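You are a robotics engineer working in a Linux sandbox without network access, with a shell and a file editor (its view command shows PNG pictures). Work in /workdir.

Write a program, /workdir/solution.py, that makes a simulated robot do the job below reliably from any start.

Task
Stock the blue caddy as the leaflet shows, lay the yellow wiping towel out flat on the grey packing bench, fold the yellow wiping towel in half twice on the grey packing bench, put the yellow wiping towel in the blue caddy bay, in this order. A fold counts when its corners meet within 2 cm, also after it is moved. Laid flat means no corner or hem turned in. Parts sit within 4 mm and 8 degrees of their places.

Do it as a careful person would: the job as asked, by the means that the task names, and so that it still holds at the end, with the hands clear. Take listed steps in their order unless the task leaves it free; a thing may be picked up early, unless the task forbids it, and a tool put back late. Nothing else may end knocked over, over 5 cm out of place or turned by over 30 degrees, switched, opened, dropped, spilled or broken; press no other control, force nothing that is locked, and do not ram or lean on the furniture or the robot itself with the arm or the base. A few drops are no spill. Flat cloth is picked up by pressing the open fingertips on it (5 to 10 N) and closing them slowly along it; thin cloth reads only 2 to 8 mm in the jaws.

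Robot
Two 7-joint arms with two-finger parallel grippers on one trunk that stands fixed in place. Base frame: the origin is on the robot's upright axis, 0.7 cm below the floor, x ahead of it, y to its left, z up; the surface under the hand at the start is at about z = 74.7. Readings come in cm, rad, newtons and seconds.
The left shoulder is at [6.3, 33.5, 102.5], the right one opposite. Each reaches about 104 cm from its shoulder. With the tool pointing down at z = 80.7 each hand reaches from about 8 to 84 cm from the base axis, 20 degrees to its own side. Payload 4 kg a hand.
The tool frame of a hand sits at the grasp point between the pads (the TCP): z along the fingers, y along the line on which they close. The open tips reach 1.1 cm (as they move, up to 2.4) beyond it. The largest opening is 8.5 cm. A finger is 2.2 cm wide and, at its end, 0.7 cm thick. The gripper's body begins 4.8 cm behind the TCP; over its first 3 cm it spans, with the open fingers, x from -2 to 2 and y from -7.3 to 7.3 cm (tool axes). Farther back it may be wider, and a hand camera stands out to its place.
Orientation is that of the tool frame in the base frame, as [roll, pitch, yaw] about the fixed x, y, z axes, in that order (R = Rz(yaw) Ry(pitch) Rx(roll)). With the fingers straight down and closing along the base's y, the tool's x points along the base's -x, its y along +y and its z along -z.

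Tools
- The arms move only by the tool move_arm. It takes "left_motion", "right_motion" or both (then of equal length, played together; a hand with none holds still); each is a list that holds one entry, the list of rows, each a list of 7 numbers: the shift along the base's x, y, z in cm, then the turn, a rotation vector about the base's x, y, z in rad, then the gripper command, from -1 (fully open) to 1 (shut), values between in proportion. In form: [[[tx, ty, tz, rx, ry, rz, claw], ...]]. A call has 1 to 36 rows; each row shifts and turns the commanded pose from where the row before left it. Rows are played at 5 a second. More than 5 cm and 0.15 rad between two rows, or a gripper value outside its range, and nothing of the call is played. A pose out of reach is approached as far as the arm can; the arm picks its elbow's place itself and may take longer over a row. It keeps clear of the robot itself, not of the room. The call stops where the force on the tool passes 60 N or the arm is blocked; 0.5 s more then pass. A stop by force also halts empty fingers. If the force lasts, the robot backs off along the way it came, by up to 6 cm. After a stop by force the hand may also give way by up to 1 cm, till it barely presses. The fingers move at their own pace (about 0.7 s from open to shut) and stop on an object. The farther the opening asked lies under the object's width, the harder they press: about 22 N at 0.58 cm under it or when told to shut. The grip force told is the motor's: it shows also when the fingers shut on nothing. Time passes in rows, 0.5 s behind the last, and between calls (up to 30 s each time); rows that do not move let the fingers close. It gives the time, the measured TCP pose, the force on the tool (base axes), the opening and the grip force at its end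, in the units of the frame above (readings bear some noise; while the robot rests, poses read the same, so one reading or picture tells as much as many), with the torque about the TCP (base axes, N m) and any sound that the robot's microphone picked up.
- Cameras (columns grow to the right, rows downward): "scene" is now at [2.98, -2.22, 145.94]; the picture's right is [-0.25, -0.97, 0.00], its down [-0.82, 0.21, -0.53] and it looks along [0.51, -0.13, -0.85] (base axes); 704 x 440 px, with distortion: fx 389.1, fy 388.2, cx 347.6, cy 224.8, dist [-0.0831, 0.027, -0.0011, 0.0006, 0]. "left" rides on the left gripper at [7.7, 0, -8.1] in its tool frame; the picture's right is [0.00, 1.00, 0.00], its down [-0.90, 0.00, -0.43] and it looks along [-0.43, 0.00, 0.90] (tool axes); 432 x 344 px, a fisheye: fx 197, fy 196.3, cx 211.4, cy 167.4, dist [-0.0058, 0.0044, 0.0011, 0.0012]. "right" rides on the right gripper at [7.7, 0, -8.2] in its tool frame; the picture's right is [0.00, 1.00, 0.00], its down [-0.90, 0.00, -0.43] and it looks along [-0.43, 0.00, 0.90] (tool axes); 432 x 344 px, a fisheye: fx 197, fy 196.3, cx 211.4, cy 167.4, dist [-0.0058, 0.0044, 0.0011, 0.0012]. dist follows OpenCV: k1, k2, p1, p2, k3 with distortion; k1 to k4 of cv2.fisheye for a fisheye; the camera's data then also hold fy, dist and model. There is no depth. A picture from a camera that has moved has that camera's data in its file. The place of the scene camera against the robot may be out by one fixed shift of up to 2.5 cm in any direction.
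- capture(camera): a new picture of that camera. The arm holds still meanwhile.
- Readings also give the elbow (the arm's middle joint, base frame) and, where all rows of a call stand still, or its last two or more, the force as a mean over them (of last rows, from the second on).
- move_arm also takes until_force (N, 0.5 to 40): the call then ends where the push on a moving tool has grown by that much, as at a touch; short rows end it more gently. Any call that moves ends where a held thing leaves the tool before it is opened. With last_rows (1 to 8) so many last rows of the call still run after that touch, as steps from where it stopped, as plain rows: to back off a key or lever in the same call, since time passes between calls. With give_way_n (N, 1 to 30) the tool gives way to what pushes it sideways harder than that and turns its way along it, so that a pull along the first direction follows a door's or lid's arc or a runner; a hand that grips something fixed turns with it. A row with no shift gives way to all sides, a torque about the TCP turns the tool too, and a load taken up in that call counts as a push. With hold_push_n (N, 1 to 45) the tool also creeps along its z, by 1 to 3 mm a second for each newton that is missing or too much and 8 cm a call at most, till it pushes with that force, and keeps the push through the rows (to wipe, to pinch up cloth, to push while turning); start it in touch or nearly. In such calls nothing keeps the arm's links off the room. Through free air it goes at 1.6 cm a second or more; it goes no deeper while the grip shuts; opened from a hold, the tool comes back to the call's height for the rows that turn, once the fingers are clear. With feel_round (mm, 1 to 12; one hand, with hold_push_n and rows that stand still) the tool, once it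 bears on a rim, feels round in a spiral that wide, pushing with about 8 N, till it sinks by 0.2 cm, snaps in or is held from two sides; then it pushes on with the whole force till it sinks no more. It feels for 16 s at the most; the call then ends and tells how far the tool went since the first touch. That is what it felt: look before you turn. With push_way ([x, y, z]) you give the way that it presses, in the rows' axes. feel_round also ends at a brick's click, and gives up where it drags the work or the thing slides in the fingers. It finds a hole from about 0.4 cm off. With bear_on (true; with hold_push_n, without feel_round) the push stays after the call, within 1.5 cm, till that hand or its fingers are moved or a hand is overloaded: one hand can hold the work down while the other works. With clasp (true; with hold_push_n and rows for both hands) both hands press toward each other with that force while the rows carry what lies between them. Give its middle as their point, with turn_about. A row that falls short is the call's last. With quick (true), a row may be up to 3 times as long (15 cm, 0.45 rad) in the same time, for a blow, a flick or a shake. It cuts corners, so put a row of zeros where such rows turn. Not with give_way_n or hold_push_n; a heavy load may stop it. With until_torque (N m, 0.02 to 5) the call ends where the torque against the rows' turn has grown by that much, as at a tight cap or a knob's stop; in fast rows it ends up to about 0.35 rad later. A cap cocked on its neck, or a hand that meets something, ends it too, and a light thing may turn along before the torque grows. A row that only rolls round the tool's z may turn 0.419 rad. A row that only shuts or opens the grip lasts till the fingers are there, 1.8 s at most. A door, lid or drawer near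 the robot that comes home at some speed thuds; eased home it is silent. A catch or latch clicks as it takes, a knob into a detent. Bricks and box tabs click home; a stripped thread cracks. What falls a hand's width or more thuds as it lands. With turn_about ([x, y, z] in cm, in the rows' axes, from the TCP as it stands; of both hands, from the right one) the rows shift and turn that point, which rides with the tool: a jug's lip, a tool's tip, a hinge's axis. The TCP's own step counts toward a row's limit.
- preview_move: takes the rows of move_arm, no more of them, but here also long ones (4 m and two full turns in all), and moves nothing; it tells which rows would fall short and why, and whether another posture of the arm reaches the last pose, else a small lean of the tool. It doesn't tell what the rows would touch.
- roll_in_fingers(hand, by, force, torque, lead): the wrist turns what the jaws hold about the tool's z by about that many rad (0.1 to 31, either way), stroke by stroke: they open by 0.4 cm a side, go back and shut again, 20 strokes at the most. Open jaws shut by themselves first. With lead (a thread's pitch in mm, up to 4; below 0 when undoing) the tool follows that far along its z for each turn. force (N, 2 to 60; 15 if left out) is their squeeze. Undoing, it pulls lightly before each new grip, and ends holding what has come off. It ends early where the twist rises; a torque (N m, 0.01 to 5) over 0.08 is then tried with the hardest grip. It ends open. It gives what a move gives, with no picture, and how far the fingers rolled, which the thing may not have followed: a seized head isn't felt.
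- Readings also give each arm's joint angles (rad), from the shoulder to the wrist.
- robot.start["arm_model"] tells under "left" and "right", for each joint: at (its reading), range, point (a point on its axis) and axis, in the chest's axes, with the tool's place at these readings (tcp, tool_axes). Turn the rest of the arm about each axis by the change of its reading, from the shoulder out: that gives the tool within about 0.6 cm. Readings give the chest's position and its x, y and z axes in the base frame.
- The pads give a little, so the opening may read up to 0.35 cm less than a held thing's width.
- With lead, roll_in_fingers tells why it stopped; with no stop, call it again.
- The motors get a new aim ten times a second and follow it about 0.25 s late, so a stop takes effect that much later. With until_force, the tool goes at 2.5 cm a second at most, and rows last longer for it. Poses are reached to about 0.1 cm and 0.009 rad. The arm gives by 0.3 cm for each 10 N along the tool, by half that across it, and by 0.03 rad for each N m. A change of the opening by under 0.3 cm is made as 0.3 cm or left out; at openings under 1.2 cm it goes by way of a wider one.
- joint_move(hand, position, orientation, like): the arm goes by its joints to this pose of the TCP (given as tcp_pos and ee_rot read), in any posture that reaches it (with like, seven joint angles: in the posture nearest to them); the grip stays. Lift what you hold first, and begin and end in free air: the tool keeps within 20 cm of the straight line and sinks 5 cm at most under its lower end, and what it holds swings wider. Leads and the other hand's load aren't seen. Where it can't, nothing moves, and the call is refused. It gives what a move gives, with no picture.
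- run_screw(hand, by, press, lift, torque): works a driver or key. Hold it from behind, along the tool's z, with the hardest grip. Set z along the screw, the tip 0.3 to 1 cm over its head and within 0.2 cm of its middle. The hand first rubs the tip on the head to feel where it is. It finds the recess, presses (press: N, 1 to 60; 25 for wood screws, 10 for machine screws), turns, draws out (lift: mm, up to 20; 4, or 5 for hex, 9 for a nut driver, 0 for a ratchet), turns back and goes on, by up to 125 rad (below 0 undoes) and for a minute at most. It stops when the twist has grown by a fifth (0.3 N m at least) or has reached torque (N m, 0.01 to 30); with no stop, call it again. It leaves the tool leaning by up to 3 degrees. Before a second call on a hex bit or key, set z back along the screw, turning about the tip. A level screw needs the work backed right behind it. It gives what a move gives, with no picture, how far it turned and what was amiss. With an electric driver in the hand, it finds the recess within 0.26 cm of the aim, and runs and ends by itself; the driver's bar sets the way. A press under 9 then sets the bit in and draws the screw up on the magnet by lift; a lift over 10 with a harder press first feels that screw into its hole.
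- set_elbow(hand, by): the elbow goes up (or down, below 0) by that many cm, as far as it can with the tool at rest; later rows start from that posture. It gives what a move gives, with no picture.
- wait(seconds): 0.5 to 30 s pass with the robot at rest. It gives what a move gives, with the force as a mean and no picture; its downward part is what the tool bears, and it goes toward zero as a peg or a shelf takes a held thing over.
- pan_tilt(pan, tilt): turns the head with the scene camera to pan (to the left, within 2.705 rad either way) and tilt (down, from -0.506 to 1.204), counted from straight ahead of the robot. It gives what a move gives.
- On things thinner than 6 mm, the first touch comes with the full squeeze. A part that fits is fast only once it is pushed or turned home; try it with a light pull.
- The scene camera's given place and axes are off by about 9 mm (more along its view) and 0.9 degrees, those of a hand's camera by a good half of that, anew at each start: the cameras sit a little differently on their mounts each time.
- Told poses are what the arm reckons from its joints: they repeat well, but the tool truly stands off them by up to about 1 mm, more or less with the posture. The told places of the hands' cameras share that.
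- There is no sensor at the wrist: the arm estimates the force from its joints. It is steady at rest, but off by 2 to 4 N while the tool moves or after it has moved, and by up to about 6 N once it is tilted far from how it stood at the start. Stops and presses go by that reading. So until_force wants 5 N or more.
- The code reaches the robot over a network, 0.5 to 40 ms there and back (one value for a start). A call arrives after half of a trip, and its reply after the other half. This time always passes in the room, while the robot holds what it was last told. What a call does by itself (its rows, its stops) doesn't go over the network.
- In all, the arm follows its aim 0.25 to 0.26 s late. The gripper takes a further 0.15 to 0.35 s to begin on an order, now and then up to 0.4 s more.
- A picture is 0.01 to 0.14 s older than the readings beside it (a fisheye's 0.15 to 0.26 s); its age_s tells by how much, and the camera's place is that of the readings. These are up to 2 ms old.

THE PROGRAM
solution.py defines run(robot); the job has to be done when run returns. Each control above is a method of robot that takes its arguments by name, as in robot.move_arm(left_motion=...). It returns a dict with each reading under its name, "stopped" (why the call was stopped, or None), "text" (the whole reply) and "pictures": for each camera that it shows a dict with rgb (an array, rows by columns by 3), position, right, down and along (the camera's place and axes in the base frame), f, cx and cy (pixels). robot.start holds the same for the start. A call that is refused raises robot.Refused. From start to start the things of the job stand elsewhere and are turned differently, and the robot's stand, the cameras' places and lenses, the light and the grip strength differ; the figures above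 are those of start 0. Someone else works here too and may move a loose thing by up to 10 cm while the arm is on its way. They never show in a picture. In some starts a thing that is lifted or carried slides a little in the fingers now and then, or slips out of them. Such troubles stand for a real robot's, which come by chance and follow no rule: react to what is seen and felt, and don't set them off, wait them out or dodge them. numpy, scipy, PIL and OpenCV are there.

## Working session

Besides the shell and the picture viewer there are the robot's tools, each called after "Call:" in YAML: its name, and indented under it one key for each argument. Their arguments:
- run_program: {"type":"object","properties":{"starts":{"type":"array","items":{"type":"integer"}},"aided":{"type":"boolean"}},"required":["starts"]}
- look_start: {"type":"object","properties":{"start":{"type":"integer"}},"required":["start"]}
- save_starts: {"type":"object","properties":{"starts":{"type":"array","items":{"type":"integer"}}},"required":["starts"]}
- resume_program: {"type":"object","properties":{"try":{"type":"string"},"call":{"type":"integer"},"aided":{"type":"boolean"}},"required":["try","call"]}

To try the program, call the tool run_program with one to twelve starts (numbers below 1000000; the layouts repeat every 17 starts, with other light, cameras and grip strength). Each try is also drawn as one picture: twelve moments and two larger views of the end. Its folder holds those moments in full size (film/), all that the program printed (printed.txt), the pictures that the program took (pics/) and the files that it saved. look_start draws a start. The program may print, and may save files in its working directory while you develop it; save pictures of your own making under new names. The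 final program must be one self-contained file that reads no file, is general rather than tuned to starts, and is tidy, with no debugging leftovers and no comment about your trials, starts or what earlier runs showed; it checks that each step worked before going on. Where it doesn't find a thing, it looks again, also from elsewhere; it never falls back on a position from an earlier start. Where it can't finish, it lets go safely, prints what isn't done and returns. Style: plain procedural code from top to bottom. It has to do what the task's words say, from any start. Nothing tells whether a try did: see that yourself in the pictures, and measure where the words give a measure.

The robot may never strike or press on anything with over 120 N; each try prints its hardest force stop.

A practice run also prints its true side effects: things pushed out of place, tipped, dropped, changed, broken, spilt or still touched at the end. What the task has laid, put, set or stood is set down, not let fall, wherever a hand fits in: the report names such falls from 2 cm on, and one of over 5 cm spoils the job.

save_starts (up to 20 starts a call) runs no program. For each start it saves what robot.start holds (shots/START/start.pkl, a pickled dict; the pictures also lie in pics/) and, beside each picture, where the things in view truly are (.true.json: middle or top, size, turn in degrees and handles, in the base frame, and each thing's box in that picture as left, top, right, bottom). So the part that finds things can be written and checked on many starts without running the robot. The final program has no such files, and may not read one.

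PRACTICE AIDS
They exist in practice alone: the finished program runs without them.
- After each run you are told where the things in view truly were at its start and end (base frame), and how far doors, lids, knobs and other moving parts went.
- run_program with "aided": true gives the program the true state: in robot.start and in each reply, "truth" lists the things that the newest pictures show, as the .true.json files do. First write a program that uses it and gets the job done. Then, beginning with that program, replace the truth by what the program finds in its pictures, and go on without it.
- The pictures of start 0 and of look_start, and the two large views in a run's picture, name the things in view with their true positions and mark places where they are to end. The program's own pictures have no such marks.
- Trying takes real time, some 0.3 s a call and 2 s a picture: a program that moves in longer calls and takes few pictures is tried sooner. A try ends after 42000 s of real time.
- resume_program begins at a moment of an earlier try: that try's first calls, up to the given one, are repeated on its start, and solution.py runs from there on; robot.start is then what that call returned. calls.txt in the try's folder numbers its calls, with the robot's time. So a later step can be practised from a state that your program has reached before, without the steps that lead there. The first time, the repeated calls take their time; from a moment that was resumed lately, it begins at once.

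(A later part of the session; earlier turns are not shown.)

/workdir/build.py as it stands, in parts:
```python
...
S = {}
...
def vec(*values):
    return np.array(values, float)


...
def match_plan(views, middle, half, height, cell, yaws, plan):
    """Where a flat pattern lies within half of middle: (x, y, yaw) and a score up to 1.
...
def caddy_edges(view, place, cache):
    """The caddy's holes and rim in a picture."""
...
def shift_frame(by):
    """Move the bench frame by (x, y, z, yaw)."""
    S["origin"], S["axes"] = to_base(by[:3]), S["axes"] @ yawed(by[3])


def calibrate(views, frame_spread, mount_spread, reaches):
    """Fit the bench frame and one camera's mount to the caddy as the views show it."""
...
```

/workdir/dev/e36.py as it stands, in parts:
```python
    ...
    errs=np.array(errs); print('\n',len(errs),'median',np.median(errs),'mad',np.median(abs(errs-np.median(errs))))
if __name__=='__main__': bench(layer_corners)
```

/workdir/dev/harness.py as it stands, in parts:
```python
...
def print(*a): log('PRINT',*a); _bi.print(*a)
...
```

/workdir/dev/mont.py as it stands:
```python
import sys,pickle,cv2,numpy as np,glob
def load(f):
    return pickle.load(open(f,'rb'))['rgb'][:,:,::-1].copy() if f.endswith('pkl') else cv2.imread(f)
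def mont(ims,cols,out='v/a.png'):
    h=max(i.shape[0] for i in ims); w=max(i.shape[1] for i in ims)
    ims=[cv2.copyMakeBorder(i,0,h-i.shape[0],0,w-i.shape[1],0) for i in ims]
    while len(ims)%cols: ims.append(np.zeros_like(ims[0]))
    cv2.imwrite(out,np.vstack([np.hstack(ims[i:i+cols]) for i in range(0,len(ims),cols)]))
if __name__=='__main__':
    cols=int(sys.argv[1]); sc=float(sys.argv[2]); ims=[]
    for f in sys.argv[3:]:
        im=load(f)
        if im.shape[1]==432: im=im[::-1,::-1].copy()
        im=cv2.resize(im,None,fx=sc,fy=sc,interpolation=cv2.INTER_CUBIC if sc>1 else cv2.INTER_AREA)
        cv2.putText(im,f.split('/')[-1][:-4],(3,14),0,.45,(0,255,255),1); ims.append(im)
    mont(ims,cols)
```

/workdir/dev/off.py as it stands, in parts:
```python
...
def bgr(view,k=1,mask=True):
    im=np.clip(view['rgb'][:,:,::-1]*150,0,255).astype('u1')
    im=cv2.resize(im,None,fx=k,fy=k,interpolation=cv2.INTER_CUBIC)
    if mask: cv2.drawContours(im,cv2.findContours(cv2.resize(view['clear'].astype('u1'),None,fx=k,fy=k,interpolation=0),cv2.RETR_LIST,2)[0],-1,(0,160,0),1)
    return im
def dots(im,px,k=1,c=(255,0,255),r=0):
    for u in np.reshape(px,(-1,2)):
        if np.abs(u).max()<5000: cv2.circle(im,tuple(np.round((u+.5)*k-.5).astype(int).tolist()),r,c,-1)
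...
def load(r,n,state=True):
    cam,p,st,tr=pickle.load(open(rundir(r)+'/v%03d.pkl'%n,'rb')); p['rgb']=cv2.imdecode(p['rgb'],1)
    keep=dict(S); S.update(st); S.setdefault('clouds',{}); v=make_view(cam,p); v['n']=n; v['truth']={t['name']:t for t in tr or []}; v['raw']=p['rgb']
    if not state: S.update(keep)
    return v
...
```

```bash
cd /workdir && cat src/p8a_handle.py src/p8b_lay.py
```

```text
# ------------------------------------------------------- handling the towel
# A track is a list of (point, axes) for a pinched place of the towel; the jaws
# close along the first of the axes.  A kind of pinch is the opening that it
# begins with, whether one finger stays put, whether it is to take the top layer
# alone, and by how many degrees the jaws may be askew.

NO_LAYER, ONE_LAYER = 0.15, 0.72
ASKEW = 0, 12, -12, 25, -25
AT_CORNER = 4.4, True, True, ASKEW
AT_TOP = 3.3, True, True, ASKEW
AT_HEM = 5.0, False, False, ASKEW
AT_MIDDLE = 5.0, False, False, (0,)
AT_END = 5.8, True, False, (0,)
STROKE = 8.0, True, False, ASKEW


def facing(degrees):
    return yawed(np.radians(degrees))


def track_poses(hand, grip, track):
    """Tool poses along a track; grip is the tool's orientation in the track's axes."""
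    return [tip_pose(hand, point, axes @ grip) for point, axes in track]


def approach(track, kind):
    """A track, preceded by the way down of the open hand."""
    (point, axes), (width, one_sided) = track[0], kind[:2]
    return [(point - one_sided * width / 2 * axes[:, 0] + height * UP, axes) for height in (14, 0)] + track


def follow(hand, track, kind, grip):
    """Where the arm is at each step if the hand pinches with a grip and follows a track; None if it cannot."""
    holding = hand in S["pinched"]
    if not holding:
        p, R = track_poses(hand, grip, approach(track, kind)[1:2])[0]
        x, y, _ = ((S["laundry"] - p - tip_reach(0.0) * R[:, 2]) @ yawed(heading(R[:, 1]))).T
        if abs(track[0][1][:, 2] @ R[:, 1]) > 0.03 or np.any(beyond(np.abs(x) - kind[0] / 2, np.abs(y) - PAD) < 1.5):
            return None
    poses = track_poses(hand, grip, track[:1] * 2 + track if holding else approach(track, kind))
    poses += withdrawal(hand, *poses[-1])
    lifted = [(p + 1.2 * UP, R) for p, R in poses]
    if holding:
        q, ease = joint_angles(hand), path_ease(hand, joint_angles(hand), poses) + 0.5
    elif min(hand_room(lifted[:2], kind[0]), hand_room(lifted[2:], 2.5)) < 0.6:
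        return None
    else:
        q, ease = best_posture(hand, poses)
    if ease < 0.5:
        return None
    balls = []
    for p, R in poses:
        solved = solve_arm(hand, q, p, R)
        q = q if solved is None else solved
        balls.append(arm_balls(hand, q))
    return balls


def plan_pinch(tracks, kind):
    """Grips with which the hands can follow tracks without meeting each other, or None; a hand that holds keeps its."""
    options = itertools.product(kind[3], range(-48, 49, 8), (90, 270), sorted(tracks))
    options = sorted(options, key=lambda o: (2 * abs(o[0]) + abs(o[1])) * (2 if o[3] == "left" else 1))
    grips, found = [(hand, grip) for hand, grip in S["pinched"].items() if hand in tracks], []
    grips += [(hand, tool_down(skew + flip, lean)) for skew, lean, flip, hand in options if hand not in S["pinched"]]
    for hand, grip in grips:
        balls = follow(hand, tracks[hand], kind, grip)
        if balls is None:
            continue
        if len(tracks) == 1 and ball_room(balls[:3], other_arm(hand)) > 1:
            return {hand: grip}
        for other, other_grip, other_balls in found:
            if other != hand and ball_room(balls, other_balls) > 1.5:
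                return {hand: grip, other: other_grip}
        found.append((hand, grip, balls))
    return None


def sweep(hands, push, width, one_sided):
    """Bear on the cloth with the fingertips and go slowly to an opening, in stages that renew the push."""
    for hand in hands:
        shift_hand(hand, -UP * pose(hand)[0][2], step=0.25, until_force=6)
    first, places = S["jaws"][hand], {hand: pose(hand)[0] for hand in hands}
    stages = np.linspace(first, width, int(abs(width - first) / 1.9) + 2)
    for before, after in zip(stages, stages[1:]):
        paths, widths = {}, [before] * 3 + list(np.linspace(before, after, 5))
        for hand in hands:
            p, R = pose(hand)
            way = one_sided * R @ S["pinched"][hand][0]
            start = vec(*places[hand][:2], p[2] - (first - before) / 2 * way[2])
            paths[hand] = [(start + (first - was) / 2 * way, R, to) for was, to in zip(widths, widths[1:] + [after])]
        with contextlib.suppress(Slip):
            glide(paths, rest=1, hold_push_n=push, push_way=[0, 0, -1])
    command("move_arm", **{hand + "_motion": [[[0] * 6 + [1 - 2 * width / WIDEST]] * 2] for hand in hands})


def check_unmoved(hand):
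    """Make sure, with a hand's camera, that the towel still lies where it was seen; it is not doubted twice running."""
    if "towel" in S["doubted"]:
        S["doubted"].remove("towel")
        return
    view, outline = look(hand), S["towel"][::5]
    inward = np.cross(UP, unit(np.roll(outline, -1, 0) - np.roll(outline, 1, 0)))
    in_front = np.sum(inward * (outline - camera_pose(view)[0]), 1) > 0
    shifts = grid(np.arange(-10, 11), np.arange(-10, 11), [0]).reshape(-1, 1, 3)
    inside, seen = colour_at([view], outline + 1.2 * inward + shifts, "towel")
    outside, _ = colour_at([view], (outline - 1.5 * inward)[in_front] + shifts, "towel")
    misses = (np.sum((seen > 0) & (inside < 0.3), 1) + np.sum(outside > 0.7, 1)) / (seen.sum(1) + 20)
    if misses[len(shifts) // 2] > misses.min() + 0.2:
        S["doubted"].append("towel")
        raise Trouble("the towel is no longer where it was")


def thin_out(hand):
    """Grip a pinched ridge higher and higher, till the layers inside it are left out."""
    p, R = pose(hand)
    for height in (1.4, 1.8, 2.15, 2.5):
        if opening(hand) > ONE_LAYER:
            with contextlib.suppress(Slip):
                glide({hand: [(*pose(hand), 2.0)] * 3 + [(p + height * UP, R)] * 2})
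            set_jaws([hand], 0.0, 0.0)


def pinch(options, kind):
    """Pinch up the towel at the beginning of the first set of tracks that the hands can follow; returns that set."""
    for tracks in options:
        grips = plan_pinch(tracks, kind)
        if grips:
            break
    else:
        raise NoWay("the towel cannot be reached there")
    width, one_sided, top_alone, _ = kind
    hands = [hand for hand in tracks if hand not in S["pinched"]]
    poses = {hand: track_poses(hand, grips[hand], approach(tracks[hand], kind)) for hand in hands}
    set_jaws(hands, width)
    for hand in hands:
        travel(hand, poses[hand])
    if not S["pinched"]:
        check_unmoved(hands[0])
    S["pinched"].update(grips)
    glide({hand: [(poses[hand][1][0] + 3.0 * UP, poses[hand][1][1])] for hand in hands}, step=3.0, rest=1)
    sweep(hands, 8, 0.0, one_sided)
    for hand in hands:
        if top_alone:
            thin_out(hand)
        if opening(hand) < NO_LAYER:
            raise Trouble(f"the {hand} hand did not get the towel")
    return tracks


def carry(tracks, first=0, last=None, step=2.0, rest=0):
    """Move the pinched places of the towel along a part of their tracks."""
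    glide({hand: track_poses(hand, S["pinched"][hand], tracks[hand][first:last]) for hand in tracks}, step, rest)
    if any(opening(hand) < NO_LAYER for hand in tracks):
        raise Slip("the towel slipped out of the fingers")


def withdrawal(hand, p, R):
    """Poses on which a hand draws its fingers off the cloth and rises, bringing its jaws level."""
    level = turn(unit(np.cross(UP, R[:, 1])) * np.arctan2(R[2, 1], length(R[:2, 1]))) @ R
    return [(p - 3.5 * R[:, 2], R), tip_pose(hand, (p - 3.5 * R[:, 2]) * [1, 1, 0] + 17 * UP, level)]


def release(hands, width=4.0, push=0.0):
    """Let go of the towel; to smooth ridges out, the fingers may bear on it with a push while they open."""
    if push:
        sweep(hands, push, width, True)
    paths, rises = {}, {}
    for hand in hands:
        p, R = pose(hand)
        raised = p + UP * abs(R[2, 1]) * (width - opening(hand)) / 2
        back, up = withdrawal(hand, raised, R)
        paths[hand] = [(p, R, max(width / 2, S["jaws"][hand])), ((p + raised) / 2, R, width), *[(raised, R)] * 3, back]
        rises[hand] = [up]
        del S["pinched"][hand]
    glide(paths, step=1.0)
    glide(rises)


def uprightness(hand, tracks, kind):
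    """The cosine of a hand's lean as it pinches to follow the first of some tracks that it can; 0 if there is none."""
    for track in tracks:
        grips = plan_pinch({hand: track}, kind)
        if grips:
            return -track_poses(hand, grips[hand], track)[0][1][2, 2]
    return 0.0


def hand_for(tracks, kind):
    """The hand to follow one of some tracks; if the left one would lean much, it makes way for the right one."""
    left = uprightness("left", tracks, kind)
    if left > 0.87:
        return "left"
    make_way()
    return "right" if uprightness("right", tracks, kind) > left + 0.05 else "left"


def smooth_out(point, toward):
    """Pin the towel at a point with one finger, and stroke it with the other toward a second point."""
    track = [(point, yawed(heading(point - toward)))]
    hand = hand_for([track], STROKE)
    grips = plan_pinch({hand: track}, STROKE)
    if not grips:
        raise NoWay("the towel cannot be reached there")
    poses = track_poses(hand, grips[hand], approach(track, STROKE))
    set_jaws([hand], 1.3)
    travel(hand, poses)
    S["pinched"].update(grips)
    glide({hand: [(poses[2][0] + 4.5 * UP, poses[2][1])]}, step=3.0, rest=1)
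    release([hand], STROKE[0], push=8)
    if hand == "right":
        park(hand)


def wipe(ends, stroke):
    """Let go at the ends of tracks and stroke on from there; the rear finger goes by (ahead, height, opening).

    A finger that points ahead goes higher, or it would plough into the cloth.
    """
    paths = {hand: [] for hand in ends}
    for hand, (end, axes) in ends.items():
        grip = S["pinched"].pop(hand)
        for ahead, height, width in stroke:
            p, R = tip_pose(hand, (end + (ahead + width / 2) * axes[:, 0]) * [1, 1, 0] + height * UP, axes @ grip)
            p += width / 2 * (R @ grip[0] - axes[:, 0]) + (tip_reach(0) - tip_reach(width)) * R[:, 2]
            paths[hand].append((p + 2.0 * abs(R[2, 1]) * UP, R, width))
    glide(paths, step=0.8, rest=1)
    glide({hand: withdrawal(hand, *pose(hand)) for hand in ends})


def put_down_towel():
    """After trouble: lay what the hands hold of the towel on the bench, and take them up."""
    low = [hand for hand in S["pinched"] if opening(hand) < NO_LAYER or pose(hand)[0][2] < 7]
    for hand in sorted(HANDS, key=lambda hand: hand not in low):
        with contextlib.suppress(Trouble):
            if hand in low:
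                release([hand], 5.0)
        with contextlib.suppress(Trouble):
            if hand not in S["pinched"]:
                park(hand)
    paths, places = {}, {hand: pose(hand)[0] for hand in S["pinched"]}
    for hand, p in places.items():
        slack = S["site"] + 0.8 * (p - np.mean(list(places.values()), 0)) * [1, 1, 0]
        paths[hand] = [tip_pose(hand, slack + offset, pose(hand)[1]) for offset in ((8, 0, p[2]), (-10, 0, 4))]
    if paths:
        with contextlib.suppress(Trouble):
            glide(paths, step=2.0)
        with contextlib.suppress(Trouble):
            release(list(paths))


def laying(end, axes, degrees, drop, drag, end_height=0.9):
    """A track that lays down cloth which hangs by drop, and drags it, so that it stretches from end toward degrees."""
    way = drop + drag
    return [(end + distance * flat_way(degrees) + max(height, end_height) * UP, axes) for distance, height in
            ((way + 1.5, drop + 3), (way, drop), (0.5 * way, 0.5 * drop), (0.17 * way, 0.12 * drop), (0, 0))]


def by_corner(place, inward, hem):
    """Where to pinch by a corner, sweeping along its hem to the left (1) or right (-1) of the way inward."""
    axes = yawed(heading(inward) + hem * np.pi / 4)
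    return place + axes @ vec(AT_CORNER[0] + 1.2, -1.3 * hem, 0), axes


# ----------------------------------------------------- laying the towel out

def square_tracks(starts, side, drag):
    """Tracks that lift the towel by a left and a right corner and lay it out with these near (side -1) or far (1)."""
    tracks, across = {}, unit((starts[0][0] - starts[1][0]) * [1, 1, 0])
    twist = wrapped(np.pi / 2 - heading(across))
    for hand, (point, axes), sign in zip(HANDS, starts, (1, -1)):
        corner = TOWEL / 2 * vec(side, sign, 0)
        end, end_axes = by_corner(S["site"] + corner, -corner, side * sign)
        offset = 0.97 * (end - S["site"])[1] * across
        tracks[hand] = [(point, axes), (point + 14 * UP, axes)]
        for share, height in ((0.1, 0.9), (0.55, 1.05)):
            tracks[hand].append((S["site"] + yawed(share * twist) @ offset + height * TOWEL * UP,
                                 turn(share * turn_of(end_axes @ axes.T)) @ axes))
        tracks[hand] += laying(end, end_axes, 90 + 90 * side, TOWEL - 2, drag)
    return tracks


def straight_run(outline, first, way):
    """How far an outline goes on straight from one of its points, forward (1) or backward (-1)."""
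    points = np.roll(outline, -first, 0)[::way][round(1.5 / CELL):round(TOWEL / CELL)]
    off = np.cross(unit(points[round(4 / CELL)] - points[0]), points - points[0])[:, 2]
    return 1.5 + CELL * np.argmax(np.r_[np.abs(off) > 0.3 + 0.08 * length(points - points[0]), True])


def trail(tips):
    """Hang the towel from a tip by the right hand and trail it over the bench; returns the hand's track from there."""
    anchor, options = vec(S["front"] + 5, S["site"][1] - 22, 0), []
    onward = [(anchor + [18, 2, 31], facing(80))] + laying(anchor, facing(80), 0, 26, 4, 2.0)
    finish = square_tracks([(anchor + [20, 15, 0], facing(225)), onward[-1]], 1, 2)["right"]
    for (_, place, inward), yaw, hem in itertools.product(tips[:3], (45, 135, 225), (-1, 1)):
        point, axes = by_corner(place, inward, hem)
        options.append({"right": [(point, axes), (point + 12 * UP, axes), (S["site"] + [10, 3, 36], facing(yaw))]
                        + laying(anchor + [0, 4, 0], facing(yaw), 43, 40, 1, 8.0) + onward + finish})
    tracks = pinch(options, AT_CORNER)
    carry(tracks, 1, 4, step=3.0, rest=4)
    carry(tracks, 4, 8)
    return tracks["right"][7:14]


def unfurl(right, outline):
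    """Open the towel that the right hand has trailed, going on along that hand's track.

    Trailed by a corner, the towel shows the opposite one.  Held by the first and by the hem beside
    the opposite one, it hangs in two unequal halves; laid down so, a neighbour of the first corner
    sticks out alone.  By these two it is laid out.
    """
    tail, options = np.argmax(length(outline - right[0][0])), []
    for run, way in sorted(((straight_run(outline, tail, way), way) for way in (1, -1)), reverse=True):
        steps = np.rint((np.clip(run - 3.5, 5, 9) * way + vec(-2, 0, 2)) / CELL).astype(int)
        before, hem, after = outline[(tail + steps) % len(outline)]
        axes = yawed(heading(after - before))
        line = hem + 1.4 * axes[:, 1] - right[0][0]
        span, turned = vec(0, length(line) - 1.5, 0), yawed(np.pi / 2 - heading(line)) @ axes
        options.append({"left": [(right[0][0] + line, axes)] + [(p + span, turned) for p, _ in right[1:]]})
    tracks = {"right": right, **pinch(options, AT_HEM)}
    carry(tracks, 1, 3, rest=4)
    carry(tracks, 3)
    release(["left"])

    held, options = right[-1][0], []
    for (_, place, inward), hem, drag in itertools.product(corners_of(see_towel(S["site"])), (1, -1), (6, 2)):
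        if 20 < length(place - held) < TOWEL + 2 and place[0] > held[0] + 12:
            options.append(square_tracks([by_corner(place, inward, hem), right[-1]], 1, drag))
    lay_square(options)


def open_up(tips):
    """Trail the towel and open it.  If it trails too short, it is not held by a corner, and is taken by its tail."""
    for _ in range(3):
        right = trail(tips)
        outline = see_towel(S["site"] + [8, 3, 0]) * [1, 1, 0]
        if length(outline - right[0][0]).max() > TOWEL + 1:
            unfurl(right, outline)
            return
        put_down_towel()
        tips = sorted(corners_of(see_towel(S["site"])), key=lambda tip: -length(tip[1] - right[0][0]))


def lay_square(options):
    """Lift the towel by two neighbouring corners and lay it out, dragging it so that nothing stays tucked under."""
    tracks = pinch(options, AT_CORNER)
    carry(tracks, 1, 5, rest=4)
    carry(tracks, 5)
    release(HANDS, AT_CORNER[0] + 0.6, push=4.5)


def neighbours(tips):
    """Pairs of tips (anticlockwise) that look like the ends of one hem, the best first."""
    pairs = []
    for first, second in itertools.permutations(tips, 2):
        hem = second[1] - first[1]
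        inward = vec(heading(first[2]), heading(second[2])) - heading(hem)
        askew = np.degrees(np.abs(wrapped(inward - np.radians([45, 135]))))
        if TOWEL - 11 < length(hem) < TOWEL + 1.5 and askew.max() < 35 and max(first[0], second[0]) < 25:
            pairs.append((first[0] + second[0] + 0.5 * askew.sum() + 2 * abs(length(hem) - TOWEL), first, second))
    return [pair[1:] for pair in sorted(pairs, key=lambda pair: pair[0])]


def spread(pairs):
    """Lay the towel out anew by one of some pairs of corners, keeping the same face up."""
    options = []
    for pair, (side, drags) in itertools.product(pairs[:3], ((1, (6, 2)), (-1, (12, 4)))):
        starts = [by_corner(*corner[1:], side * sign) for corner, sign in zip(pair[::-side], (1, -1))]
        if unit(starts[0][0] - starts[1][0])[1] > -0.3:
            options += [square_tracks(starts, side, drag) for drag in drags]
    lay_square(options)


def turn_over(starts, kind):
    """Pick the towel up at the first of some places that a hand can reach, and lay it down afresh."""
    options = [{hand: [(point + height * UP, axes) for height in (0, 30)] + [(S["site"] + 36 * UP, axes)]
                + laying(S["site"] - [11, 0, 0], axes, 10, 28, 0, 3.0)}
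               for (point, axes), hand in itertools.product(starts, HANDS)]
    tracks = pinch(options, kind)
    carry(tracks, 1)
    release(list(tracks))


def edge_places(outline, first):
    """Places to pinch all round an outline, beginning at a share of it."""
    places = []
    for share in first + 0.382 * np.arange(12):
        before, edge, after = outline[(int(share * len(outline)) + np.array([-10, 0, 10])) % len(outline)] * [1, 1, 0]
        axes = yawed(heading(after - before))
        places.append((edge + 2 * axes[:, 1], axes))
    return places


def is_flat(outline):
    """Whether an outline is that of the whole towel, with no corner or hem turned in."""
    corners = four_corners(outline)
    sides = length(corners - np.roll(corners, 1, 0))
    missing = length(outline[:, None, :2] - corners[:, :2]).min(0)
    return area(outline) > 0.94 * TOWEL ** 2 and np.abs(sides - TOWEL).max() < 1.6 and missing.max() < 1.0


def lay_out():
    """Work on the towel till it lies flat; returns its outline then.  A tip that is missed twice is passed over."""
    spreads = misses = 0
    for count in range(14):
        park("right")
        outline = see_towel(S["site"])
        if is_flat(outline):
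            return outline
        tips = corners_of(outline)
        try:
            with contextlib.suppress(NoWay):
                if spreads < (4 if area(outline) > 0.8 * TOWEL ** 2 else 1):
                    spreads += 1
                    spread(neighbours(tips))
                    continue
            spreads = 0
            try:
                open_up(tips[misses // 2:])
            except NoWay:
                if S["towel"] is not outline:
                    raise
                turn_over(edge_places(outline, 0.3 * count), AT_HEM)
            misses = 0
        except Trouble as trouble:
            misses = 0 if isinstance(trouble, Slip) or S["towel"] is not outline else misses + 1
            print(f"towel: {trouble}; looking again")
            put_down_towel()
    raise Trouble("the towel does not come to lie flat")
```

```bash
cd /workdir && cat dev/off.py; ls runs/072_start81 runs/072_start81/pics | head -40; head -60 runs/072_start81/log.txt
```

```text
# offline helpers: load the solution's parts and old exploration pictures
import sys,glob,pickle,os,time,json
sys.path[:0]=['/workdir','/workdir/dev']
exec(compile(''.join(open(f).read() for f in sorted(glob.glob('/workdir/src/p*.py'))),'/workdir/build.py','exec'))
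open('/workdir/build.py','w').write(''.join(open(f).read() for f in sorted(glob.glob('/workdir/src/p*.py'))))
from mont import mont
from tab import truth as start_truth
np.set_printoptions(precision=2,suppress=True,linewidth=170)
def true_frame(st):
    c=start_truth(st)['blue call-out caddy']
    S.update(origin=vec(*c['centre'][:2],c['foot_top_z'][0]),axes=yawed(np.radians(c['yaw']+90)),mount={k:np.zeros(6) for k in ('left','right','scene')})
def old_view(f):
    p=pickle.load(open(f,'rb')); r={}
    for h in HANDS:
        r[h+'_tcp_pos']=p['tool'][h][0]; r[h+'_ee_rot']=Rotation.from_matrix(p['tool'][h][1]).as_euler('xyz'); r[h+'_grip_width']=p['width'][h]
    S['reading']=r
    return make_view(p['cam'],p)
def bgr(view,k=1,mask=True):
    im=np.clip(view['rgb'][:,:,::-1]*150,0,255).astype('u1')
    im=cv2.resize(im,None,fx=k,fy=k,interpolation=cv2.INTER_CUBIC)
    if mask: cv2.drawContours(im,cv2.findContours(cv2.resize(view['clear'].astype('u1'),None,fx=k,fy=k,interpolation=0),cv2.RETR_LIST,2)[0],-1,(0,160,0),1)
    return im
def dots(im,px,k=1,c=(255,0,255),r=0):
    for u in np.reshape(px,(-1,2)):
        if np.abs(u).max()<5000: cv2.circle(im,tuple(np.round((u+.5)*k-.5).astype(int).tolist()),r,c,-1)
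NAMES={'hydrometer':'bulb hydrometer','water bottle':'top-up water bottle','grease tub':'terminal grease tub','soda bottle':'soda wash bottle','minus adapter':'minus post adapter','plus adapter':'plus post adapter','fuse tube':'spare fuse tube','brush':'terminal brush'}
def cal_frame(st):
    true_frame(st); y=pickle.load(open('/workdir/dev/cal.pkl','rb'))[st]
    S['origin']=S['origin']+S['axes']@y[:3]; S['axes']=S['axes']@yawed(y[3]); S['mount']['left']=y[4:]
def true_feet(st):
    T=start_truth(st); return {n:to_bench([*T[m]['centre'][:2],T[m]['foot_top_z'][0]]) for n,m in NAMES.items()}
class Fake:
    def __init__(s,st): s.start=pickle.load(open(f'/workdir/shots/{st}/start.pkl','rb'))
    def capture(s,camera): return s.start
def rundir(r): return glob.glob('/workdir/runs/'+r+'*')[0] if not os.path.isdir('/workdir/runs/'+r) else '/workdir/runs/'+r
def load(r,n,state=True):
    cam,p,st,tr=pickle.load(open(rundir(r)+'/v%03d.pkl'%n,'rb')); p['rgb']=cv2.imdecode(p['rgb'],1)
    keep=dict(S); S.update(st); S.setdefault('clouds',{}); v=make_view(cam,p); v['n']=n; v['truth']={t['name']:t for t in tr or []}; v['raw']=p['rgb']
    if not state: S.update(keep)
    return v
def staged(st):
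    "state of a start with the caddy stocked and both hands parked"
    begin(Fake(st)); true_frame(st); S['reading']=dict(S['reading'])
    S.update(wall=32.6,front=-20.4,back=39.2,stand=vec(-.5,21.2,0),stocked=list(HOLES),site=vec(-1.6,-29.3,0),heaps=[(vec(4,-60.8,0),13.3)])
    S['parts']={n:(seat(n),UP) for n in HOLES}; S['laundry']=np.load('/workdir/dev/laundry.npy'); S['site']=vec(-1.1,-29,0)
    for h,p in (('left',(vec(-6,10,30),tool_down(150))),('right',(to_bench([48,-42,S['origin'][2]+34]),S['axes'].T@tool_down(170)))):
        S['reading'][h+'_joint angles']=best_posture(h,[tip_pose(h,*p)])[0]
def RR(a): return '(%.0f,%.0f)'%((np.degrees(heading(a[:,1]))-90)%360,np.degrees(np.arctan2(-a[2,0],-a[2,2])))
runs/072_start81:
calls.txt
film
film.png
log.txt
pics
printed.txt
solution.py
v001.pkl
v002.pkl
v003.pkl
v004.pkl
v005.pkl
v006.pkl
v007.pkl
v008.pkl
v009.pkl
v010.pkl
v011.pkl
v012.pkl
v013.pkl
v014.pkl
v015.pkl
v016.pkl
v017.pkl
v018.pkl
v019.pkl

runs/072_start81/pics:
000_left.json
000_left.png
000_right.json
000_right.png
000_scene.json
000_scene.png
001_scene.json
001_scene.png
007_left.json
007_left.png
009_left.json
#1 pic 1 scene
#2 joint t8 r [ 1.83 -44.15 34.02] R(-157,-0,0) F [0 1 1] w 8.53 q3 0.03 ey -55.60 
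#3 move_ t11 l [-3.56 -0. 28.12] R(32,12,-7) F [-1 0 1] w 8.53 q3 -0.35 ey 1.43 
#4 move_ t16 l [-1.7 0.03 26.11] R(-180,-16,-1) F [0 0 1] w 8.53 q3 0.05 ey -2.13 
#5 pic 2 left
#6 move_ t21 l [-1.02 -0.4 25.94] R(-195,2,-9) F [0 0 0] w 8.53 q3 -0.26 ey -36.46 
#7 pic 3 left
#8 move_ t24 l [-1.03 -0.25 26.04] R(-165,-2,-7) F [0 1 0] w 8.53 q3 -0.18 ey -35.41 
#9 pic 4 left
#10 move_ t28 l [ 2.83 -0.06 15.01] R(-180,-18,0) F [2 1 0] w 8.53 q3 0.03 ey -0.38 
#11 pic 5 left
= measure_frame -> False [2.6s]
#12 move_ t29 l [ 3.02 -0.38 20.96] R(-180,-18,0) F [0 1 0] w 8.53 q3 0.03 ey -0.66 
#13 move_ t30 r [ 1.66 -41.53 34. ] R(-157,-0,0) F [-1 1 0] w 8.53 q3 0.03 ey -53.08 
#14 move_ t32 l [-3.75 0.04 28.16] R(-180,-18,0) F [0 1 1] w 8.53 q3 0.07 ey -1.03 
#15 move_ t33 l [-1.71 -0.06 26.22] R(-180,-16,-0) F [0 0 0] w 8.53 q3 0.08 ey -1.16 
#16 pic 6 left
#17 move_ t35 l [ 2.75 0.04 15.06] R(-179,-20,-0) F [0 0 0] w 8.53 q3 0.07 ey -1.43 
#18 pic 7 left
#19 move_ t37 l [ 7.75 -0.01 12.03] R(-180,-27,-1) F [0 1 1] w 8.53 q3 0.07 ey -1.22 
#20 pic 8 left
#21 joint t41 l [ 7.21 -2.01 12.02] R(-228,-22,-14) F [-1 1 2] w 8.53 q3 1.11 ey -8.78 
#22 pic 9 left
#23 move_ t43 l [ 8.96 -0.96 11.63] R(90,-20,-29) F [0 1 3] w 8.53 q3 0.94 ey -2.68 
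#24 pic 10 left
#25 joint t46 l [ 6.97 -3.06 11.71] R(90,20,-28) F [0 0 1] w 8.53 q3 1.23 ey -19.21 
#26 pic 11 left
#27 move_ t49 l [ 7.97 -0.9 12.11] R(47,17,-19) F [0 2 2] w 8.53 q3 0.85 ey -8.71 
#28 pic 12 left
= measure_frame -> False [1.6s]
#29 move_ t50 l [ 7.91 -0.95 20.94] R(47,17,-19) F [0 0 2] w 8.53 q3 0.85 ey -5.26 
#30 move_ t51 r [ 1.45 -42.56 34.02] R(-157,-0,0) F [-1 0 2] w 8.53 q3 0.03 ey -54.18 
#31 move_ t53 l [-4.01 -0.08 28.1 ] R(47,17,-19) F [0 0 1] w 8.53 q3 0.96 ey -12.95 
#32 move_ t58 l [-1.64 -0. 26.3 ] R(-180,-16,-0) F [-1 1 1] w 8.53 q3 1.19 ey -10.22 
#33 pic 13 left
#34 move_ t61 l [ 2.82 0. 15.03] R(-180,-18,-1) F [0 1 1] w 8.53 q3 1.15 ey -10.83 
#35 pic 14 left
#36 move_ t62 l [ 7.85 0.03 12. ] R(-180,-25,-0) F [0 1 1] w 8.53 q3 1.11 ey -9.58 
#37 pic 15 left
#38 joint t65 l [ 7.23 -2.01 12.03] R(-228,-22,-14) F [0 1 1] w 8.53 q3 1.12 ey -8.73 
#39 pic 16 left
#40 move_ t68 l [ 8.87 -0.99 11.64] R(90,-21,-30) F [1 0 2] w 8.53 q3 0.95 ey -2.41 
#41 pic 17 left
#42 joint t70 l [ 6.93 -2.98 11.69] R(90,20,-28) F [0 1 1] w 8.53 q3 1.23 ey -18.53 
#43 pic 18 left
#44 move_ t73 l [ 7.98 -1. 12.07] R(47,17,-19) F [0 0 2] w 8.53 q3 0.87 ey -8.26 
#45 pic 19 left
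= measure_frame -> False [1.6s]
#46 move_ t75 l [ 7.98 -0.97 20.96] R(48,17,-19) F [-1 0 0] w 8.53 q3 0.87 ey -4.59 
PRINT Stopped, as the caddy cannot be measured. Not done: stocking the hydrometer, stocking the water bottle, stocking the grease tub, stocking the soda bottle, stocking the minus adapter, stocking the plus adapter, stocking the fuse tube, stocking the brush, folding and stowing the towel.
```

```bash
cd /workdir && cat src/p3_cam.py; cat dev/rv.py; python3 dev/rv.py 072_start81:2 072_start81:3 072_start81:5 072_start81:10 072_start81:11 072_start81:12
```

```text
# ----------------------------------------------------------------- cameras

def make_view(camera, picture):
    """A picture with its colours scaled to the grey of the room, and its lens."""
    rgb = picture["rgb"].astype(np.float32) + 4.0
    view = {key: picture[key] for key in ("f", "fy", "cx", "cy")}
    view.update(camera=camera, dist=[float(k) for k in picture["dist"]],
                told_position=np.array(picture["position"], float),
                told_axes=np.array([picture[key] for key in ("right", "down", "along")], float))
    view["clear"] = unobstructed(view, rgb.shape[:2])
    pixels = cv2.blur(rgb, (5, 5))[view["clear"] > 0][::7]
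    grey = np.ones(3)
    for limit in (0.25, 0.15):
        scaled = pixels / grey
        plain = pixels[np.ptp(scaled, axis=1) < limit * scaled.max(1)]
        if len(plain) > 50:
            grey = np.median(plain[plain[:, 1] >= np.percentile(plain[:, 1], 40)], 0)
    view["rgb"] = rgb / grey.astype(np.float32)
    return view


def look(camera):
    return make_view(camera, S["robot"].capture(camera=camera)["pictures"][camera])


def camera_pose(view):
    """Place and axes (rows) in the bench frame, corrected for the camera's mount."""
    mount = S["mount"][view["camera"]]
    position = view["told_position"] + mount[:3] @ view["told_axes"]
    return to_bench(position), turn(mount[3:]) @ view["told_axes"] @ S["axes"]


def project(view, points):
    position, axes = camera_pose(view)
    points = np.asarray(points)
    kind = np.float32 if points.dtype == np.float32 else float
    c = (points - position.astype(kind)) @ axes.T.astype(kind)
    x, y, z = c[..., 0], c[..., 1], c[..., 2]
    k = view["dist"]
    if view["camera"] == "scene":
        z = np.maximum(z, 1.0)
        x, y = x / z, y / z
        r2 = x * x + y * y
        scale = 1 + r2 * (k[0] + r2 * (k[1] + r2 * k[4]))
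        x, y = (x * scale + 2 * k[2] * x * y + k[3] * (r2 + 2 * x * x),
                y * scale + 2 * k[3] * x * y + k[2] * (r2 + 2 * y * y))
    else:
        r = np.sqrt(x * x + y * y) + 1e-6
        t = np.arctan2(r, z)
        t2 = t * t
        scale = t * (1 + t2 * (k[0] + t2 * (k[1] + t2 * (k[2] + t2 * k[3])))) / r
        x, y = x * scale, y * scale
    return np.stack([view["cx"] + view["f"] * x, view["cy"] + view["fy"] * y], -1)


def sample(image, pixels):
    """Bilinear values of an image at an array of pixel positions; 0 outside it."""
    flat = pixels.reshape(-1, 2).astype(np.float32)
    padded = np.zeros((len(flat) // 1024 * 1024 + 1024, 2), np.float32)
    padded[:len(flat)] = np.clip(flat, -9, 9999)
    values = cv2.remap(image, padded.reshape(-1, 1024, 2), None, cv2.INTER_LINEAR)
    values = values.reshape((-1,) + image.shape[2:])[:len(flat)]
    return values.reshape(pixels.shape[:-1] + image.shape[2:])


def unobstructed(view, shape):
    """1 where the picture shows neither the lens's rim nor one of the hands or arms."""
    clear = np.zeros(shape, np.uint8)
    clear[3:-3, 3:-3] = 1
    if view["camera"] != "scene":
        rows, columns = np.indices(shape)
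        clear[np.hypot(columns - view["cx"], rows - view["cy"]) > 207] = 0
    position, axes = camera_pose(view)
    for hand in HANDS:
        p, R = pose(hand)
        blocks = hand_blocks(opening(hand))
        for block in blocks[:FINGER_BLOCKS] if hand == view["camera"] else blocks:
            corners = p + block @ R.T
            if np.min(unit(corners - position) @ axes[2]) > -0.3:
                pixels = project(view, (corners[:, None] + corners[None]).reshape(-1, 3) / 2)
                cv2.fillConvexPoly(clear, cv2.convexHull(np.clip(pixels, -3000, 3000).astype(np.int32)), 0)
        joints = arm_frames(hand, joint_angles(hand))[2]
        for middle in np.linspace(joints[:-1], joints[1:], 8).reshape(-1, 3) if view["camera"] == "scene" else ():
            if unit(middle - position) @ axes[2] > 0.4:
                outline = middle + ARM_RADIUS * circle(12) @ np.linalg.svd([middle - position])[2][1:]
                cv2.fillConvexPoly(clear, np.clip(project(view, outline), -3000, 3000).astype(np.int32), 0)
    return cv2.erode(clear, np.ones((7, 7), np.uint8)).astype(np.float32)


def in_sight(view, pixels):
    return sample(view["clear"], pixels) > 0.9


def project_edges(view, points, tangents):
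    """Pixels of points on edges, and the unit normals of the edges in the picture."""
    pixels = project(view, points)
    along = unit(project(view, points + 0.05 * tangents) - pixels)
    return pixels, np.stack([along[..., 1], -along[..., 0]], -1)


def edge_offsets(view, pixels, normals, reach):
    """How far along each normal the nearest strong edge lies, and its strength."""
    steps = np.arange(-reach - 1.5, reach + 1.6, 0.5)
    line = pixels[:, None] + steps[:, None] * normals[:, None]
    side = normals[:, None, ::-1] * [1, -1]
    profile = np.sqrt(sum(sample(view["rgb"], line + k * side) for k in (-1, 0, 1)) / 3)
    slope = length(profile[:, 4:] - profile[:, :-4])
    steps = steps[2:-2]
    peak = (slope[:, 1:-1] >= slope[:, :-2]) & (slope[:, 1:-1] > slope[:, 2:])
    merit = peak * np.sqrt(slope[:, 1:-1]) * np.exp(-0.5 * (steps[1:-1] / reach) ** 2)
    rows, best = np.arange(len(pixels)), merit.argmax(1) + 1
    before, at, after = slope[rows, best - 1], slope[rows, best], slope[rows, best + 1]
    shift = np.clip((before - after) / (2 * (before - 2 * at + after) - 1e-9), -0.5, 0.5)
    return steps[best] + 0.5 * shift, at * peak[rows, best - 1]


def fit_edges(views, edges, spread, reaches):
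    """Fit parameters, starting from zero, so that a model's edges lie on the pictures'.

    edges(parameters, view) gives pixels, normals and which of them can be seen;
    spread is how far each parameter is expected to be from zero.  Returns the
    parameters, their standard errors and the share of edge points that matched.
    """
    spread = np.asarray(spread, float)
    x = np.zeros(len(spread))
    for reach in reaches:
        slopes, offsets, strengths = [], [], []
        for view in views:
            pixels, normals, seen = edges(x * spread, view)
            seen = seen & in_sight(view, pixels)
            moved = [edges((x + 0.01 * e) * spread, view)[0] for e in np.eye(len(x))]
            slopes.append(np.sum((np.array(moved) - pixels) * normals, -1).T[seen] / 0.01)
            offset, strength = edge_offsets(view, pixels[seen], normals[seen], reach)
            offsets.append(offset)
            strengths.append(np.clip(strength / 0.08, 0, 1) ** 2)
        slope, offset, strength = np.vstack(slopes), np.hstack(offsets), np.hstack(strengths)
        step = np.zeros(len(x))
        for scale in reach * vec(1.0, 0.6, 0.4, 0.25, 0.2):
            weight = strength / (1 + ((offset - slope @ step) / scale) ** 2) ** 2
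            information = slope.T @ (weight[:, None] * slope) + np.eye(len(x))
            step = np.linalg.solve(information, slope.T @ (weight * offset) - x)
        x += step
    matched = np.sum((np.abs(offset - slope @ step) < 0.7) & (strength > 0.1)) / (len(offset) + 5)
    return x * spread, np.sqrt(np.diag(np.linalg.inv(information))) * spread, matched


def colour_map(view, colour):
    """How well each pixel has a colour, from 0 to 1."""
    if colour not in view:
        red, red_spread, green, green_spread, darkest, brightest = COLOURS[colour]
        rgb = cv2.GaussianBlur(view["rgb"], (0, 0), 0.9)
        share, bright = rgb / rgb.sum(-1, keepdims=True), rgb.max(-1)
        off = ((share[..., 0] - red) / red_spread) ** 2 + ((share[..., 1] - green) / green_spread) ** 2
        off += ((bright - np.clip(bright, darkest, brightest)) / 0.08) ** 2
        view[colour] = 1 / (1 + (off / 2) ** 3)
    return view[colour]


def edge_map(view):
    """Per pixel, the direction of the edge there (as a doubled angle), long where it is distinct."""
    if "edges" not in view:
        smooth = cv2.GaussianBlur(np.sqrt(view["rgb"]), (0, 0), 0.9)
        dy, dx = np.gradient(smooth, axis=(0, 1))
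        tensor = np.stack([dx * dx - dy * dy, 2 * dx * dy, dx * dx + dy * dy], -1).sum(2)
        tensor = cv2.GaussianBlur(tensor, (0, 0), 0.9)
        floor = 4 * np.median(tensor[..., 2][view["clear"] > 0]) + 1e-4
        view["edges"] = (tensor[..., :2] / (tensor[..., 2:] + floor)).astype(np.float32)
    return view["edges"]


def edge_strength(view, pixels, normals):
    """How clearly an edge with the given normal runs through each pixel, from -1 to 1."""
    edge, nx, ny = sample(edge_map(view), pixels), normals[..., 0], normals[..., 1]
    return edge[..., 0] * (nx * nx - ny * ny) + edge[..., 1] * 2 * nx * ny


def colour_at(views, points, colour):
    """How well the views agree that points have a colour, and how many of them see each."""
    total = count = 0
    for view in views:
        pixels = project(view, points.astype(np.float32))
        seen = in_sight(view, pixels)
        total, count = total + seen * sample(colour_map(view, colour), pixels), count + seen
    return (total / np.maximum(count, 1)).astype(np.float32), count


exec(open('/workdir/dev/off.py').read())
ims=[]
for a in sys.argv[1:]:
    r,n,*box=a.split(':'); v=load(r,int(n)); raw=np.clip(v['rgb'][:,:,::-1]*150,0,255).astype('u1')
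    if box: x0,y0,x1,y1=map(int,box[0].split(',')); raw=raw[y0:y1,x0:x1]
    k=int(os.environ.get('H',460))/raw.shape[0]; ims.append(cv2.resize(raw,None,fx=k,fy=k,interpolation=cv2.INTER_CUBIC))
mont(ims,min(int(os.environ.get('C',3)),len(ims)))
```

View /workdir/v/a.png

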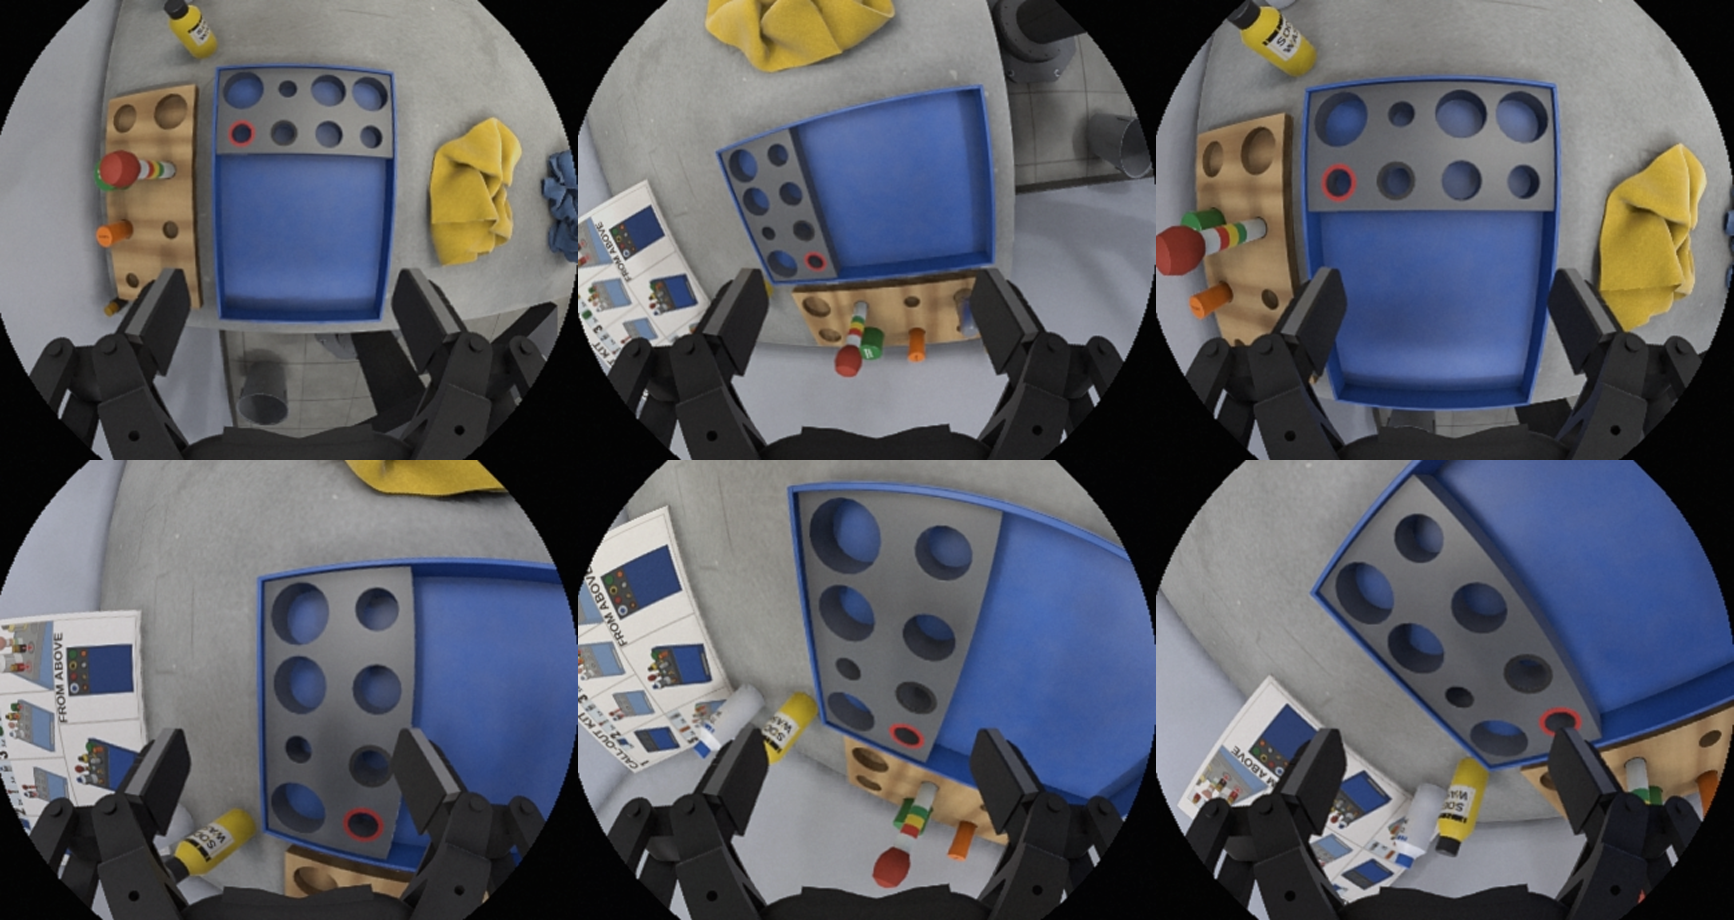

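```bash
cd /workdir && cat > dev/e46.py <<'E'
exec(open('/workdir/dev/off.py').read())
def replay(r,ns,show=False):
    views=[]; out=[]
    for i,n in enumerate(ns):
        v=load(r,n,state=(i==0)); views.append(v)
        if i==0:
            place,sc=match_plan(views,(0,0),15,2.5,0.4,np.radians(np.arange(-180,180,1.5)),caddy_plan)
            shift_frame(vec(place[0],place[1],0,place[2]))
        a=calibrate(views,1.0,0.3,(6,4,3,2)); b=calibrate(views[-1:],1e-4,1e-4,(2,))
        out.append('%.2f/%.2f'%(a,b))
    c=calibrate(views,0.5,0.5,(2,1.5))
    print(r,' '.join(out),'final %.2f'%c,S['mount']['left']*[1,1,1,57,57,57],[round(calibrate([v],1e-4,1e-4,(2,)),2) for v in views])
    if show:
        ims=[]
        for v in views:
            im=bgr(v,2); px,_,seen=caddy_edges(v,S['caddy'],{}); dots(im,px[seen],2,r=1); ims.append(im)
        mont(ims[:1]+ims[-3:],2)
if __name__=='__main__':
    replay('072_start81',[2]); replay('072_start81',[3]); replay('072_start81',[4,5])
    replay('072_start81',range(13,20)); replay('072_start81',range(6,13),True)
E
python3 dev/e46.py; grep -h -B40 -m1 "measure_frame" runs/068_start81/log.txt | grep -E "pic|measure"
```

```text
072_start81 0.29/0.28 final 0.30 [-0.09  0.01 -0.22 -0.08  0.04  0.1 ] [np.float64(0.32)]
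072_start81 0.21/0.22 final 0.22 [-0.04 -0.   -0.18 -0.19  0.06  0.04] [np.float64(0.22)]
072_start81 0.80/0.80 0.53/0.23 final 0.56 [-0.07  0.15  0.46  0.07 -0.38 -0.15] [np.float64(0.81), np.float64(0.21)]
072_start81 0.82/0.83 0.86/0.94 0.86/0.93 0.90/0.95 0.90/0.92 0.91/0.89 0.83/0.36 final 0.83 [-0.49  0.48  1.42  0.58  0.08  0.78] [np.float64(0.77), np.float64(0.92), np.float64(0.88), np.float64(0.96), np.float64(0.93), np.float64(0.88), np.float64(0.34)]
072_start81 0.82/0.84 0.86/0.95 0.89/0.92 0.91/0.93 0.92/0.91 0.91/0.90 0.82/0.22 final 0.82 [-0.4   0.45  1.65  0.38  0.33  0.19] [np.float64(0.78), np.float64(0.9), np.float64(0.93), np.float64(0.98), np.float64(0.91), np.float64(0.9), np.float64(0.22)]
#1 pic 1 scene
#5 pic 2 left
#7 pic 3 left
#9 pic 4 left
= measure_frame -> False [1.8s]
```

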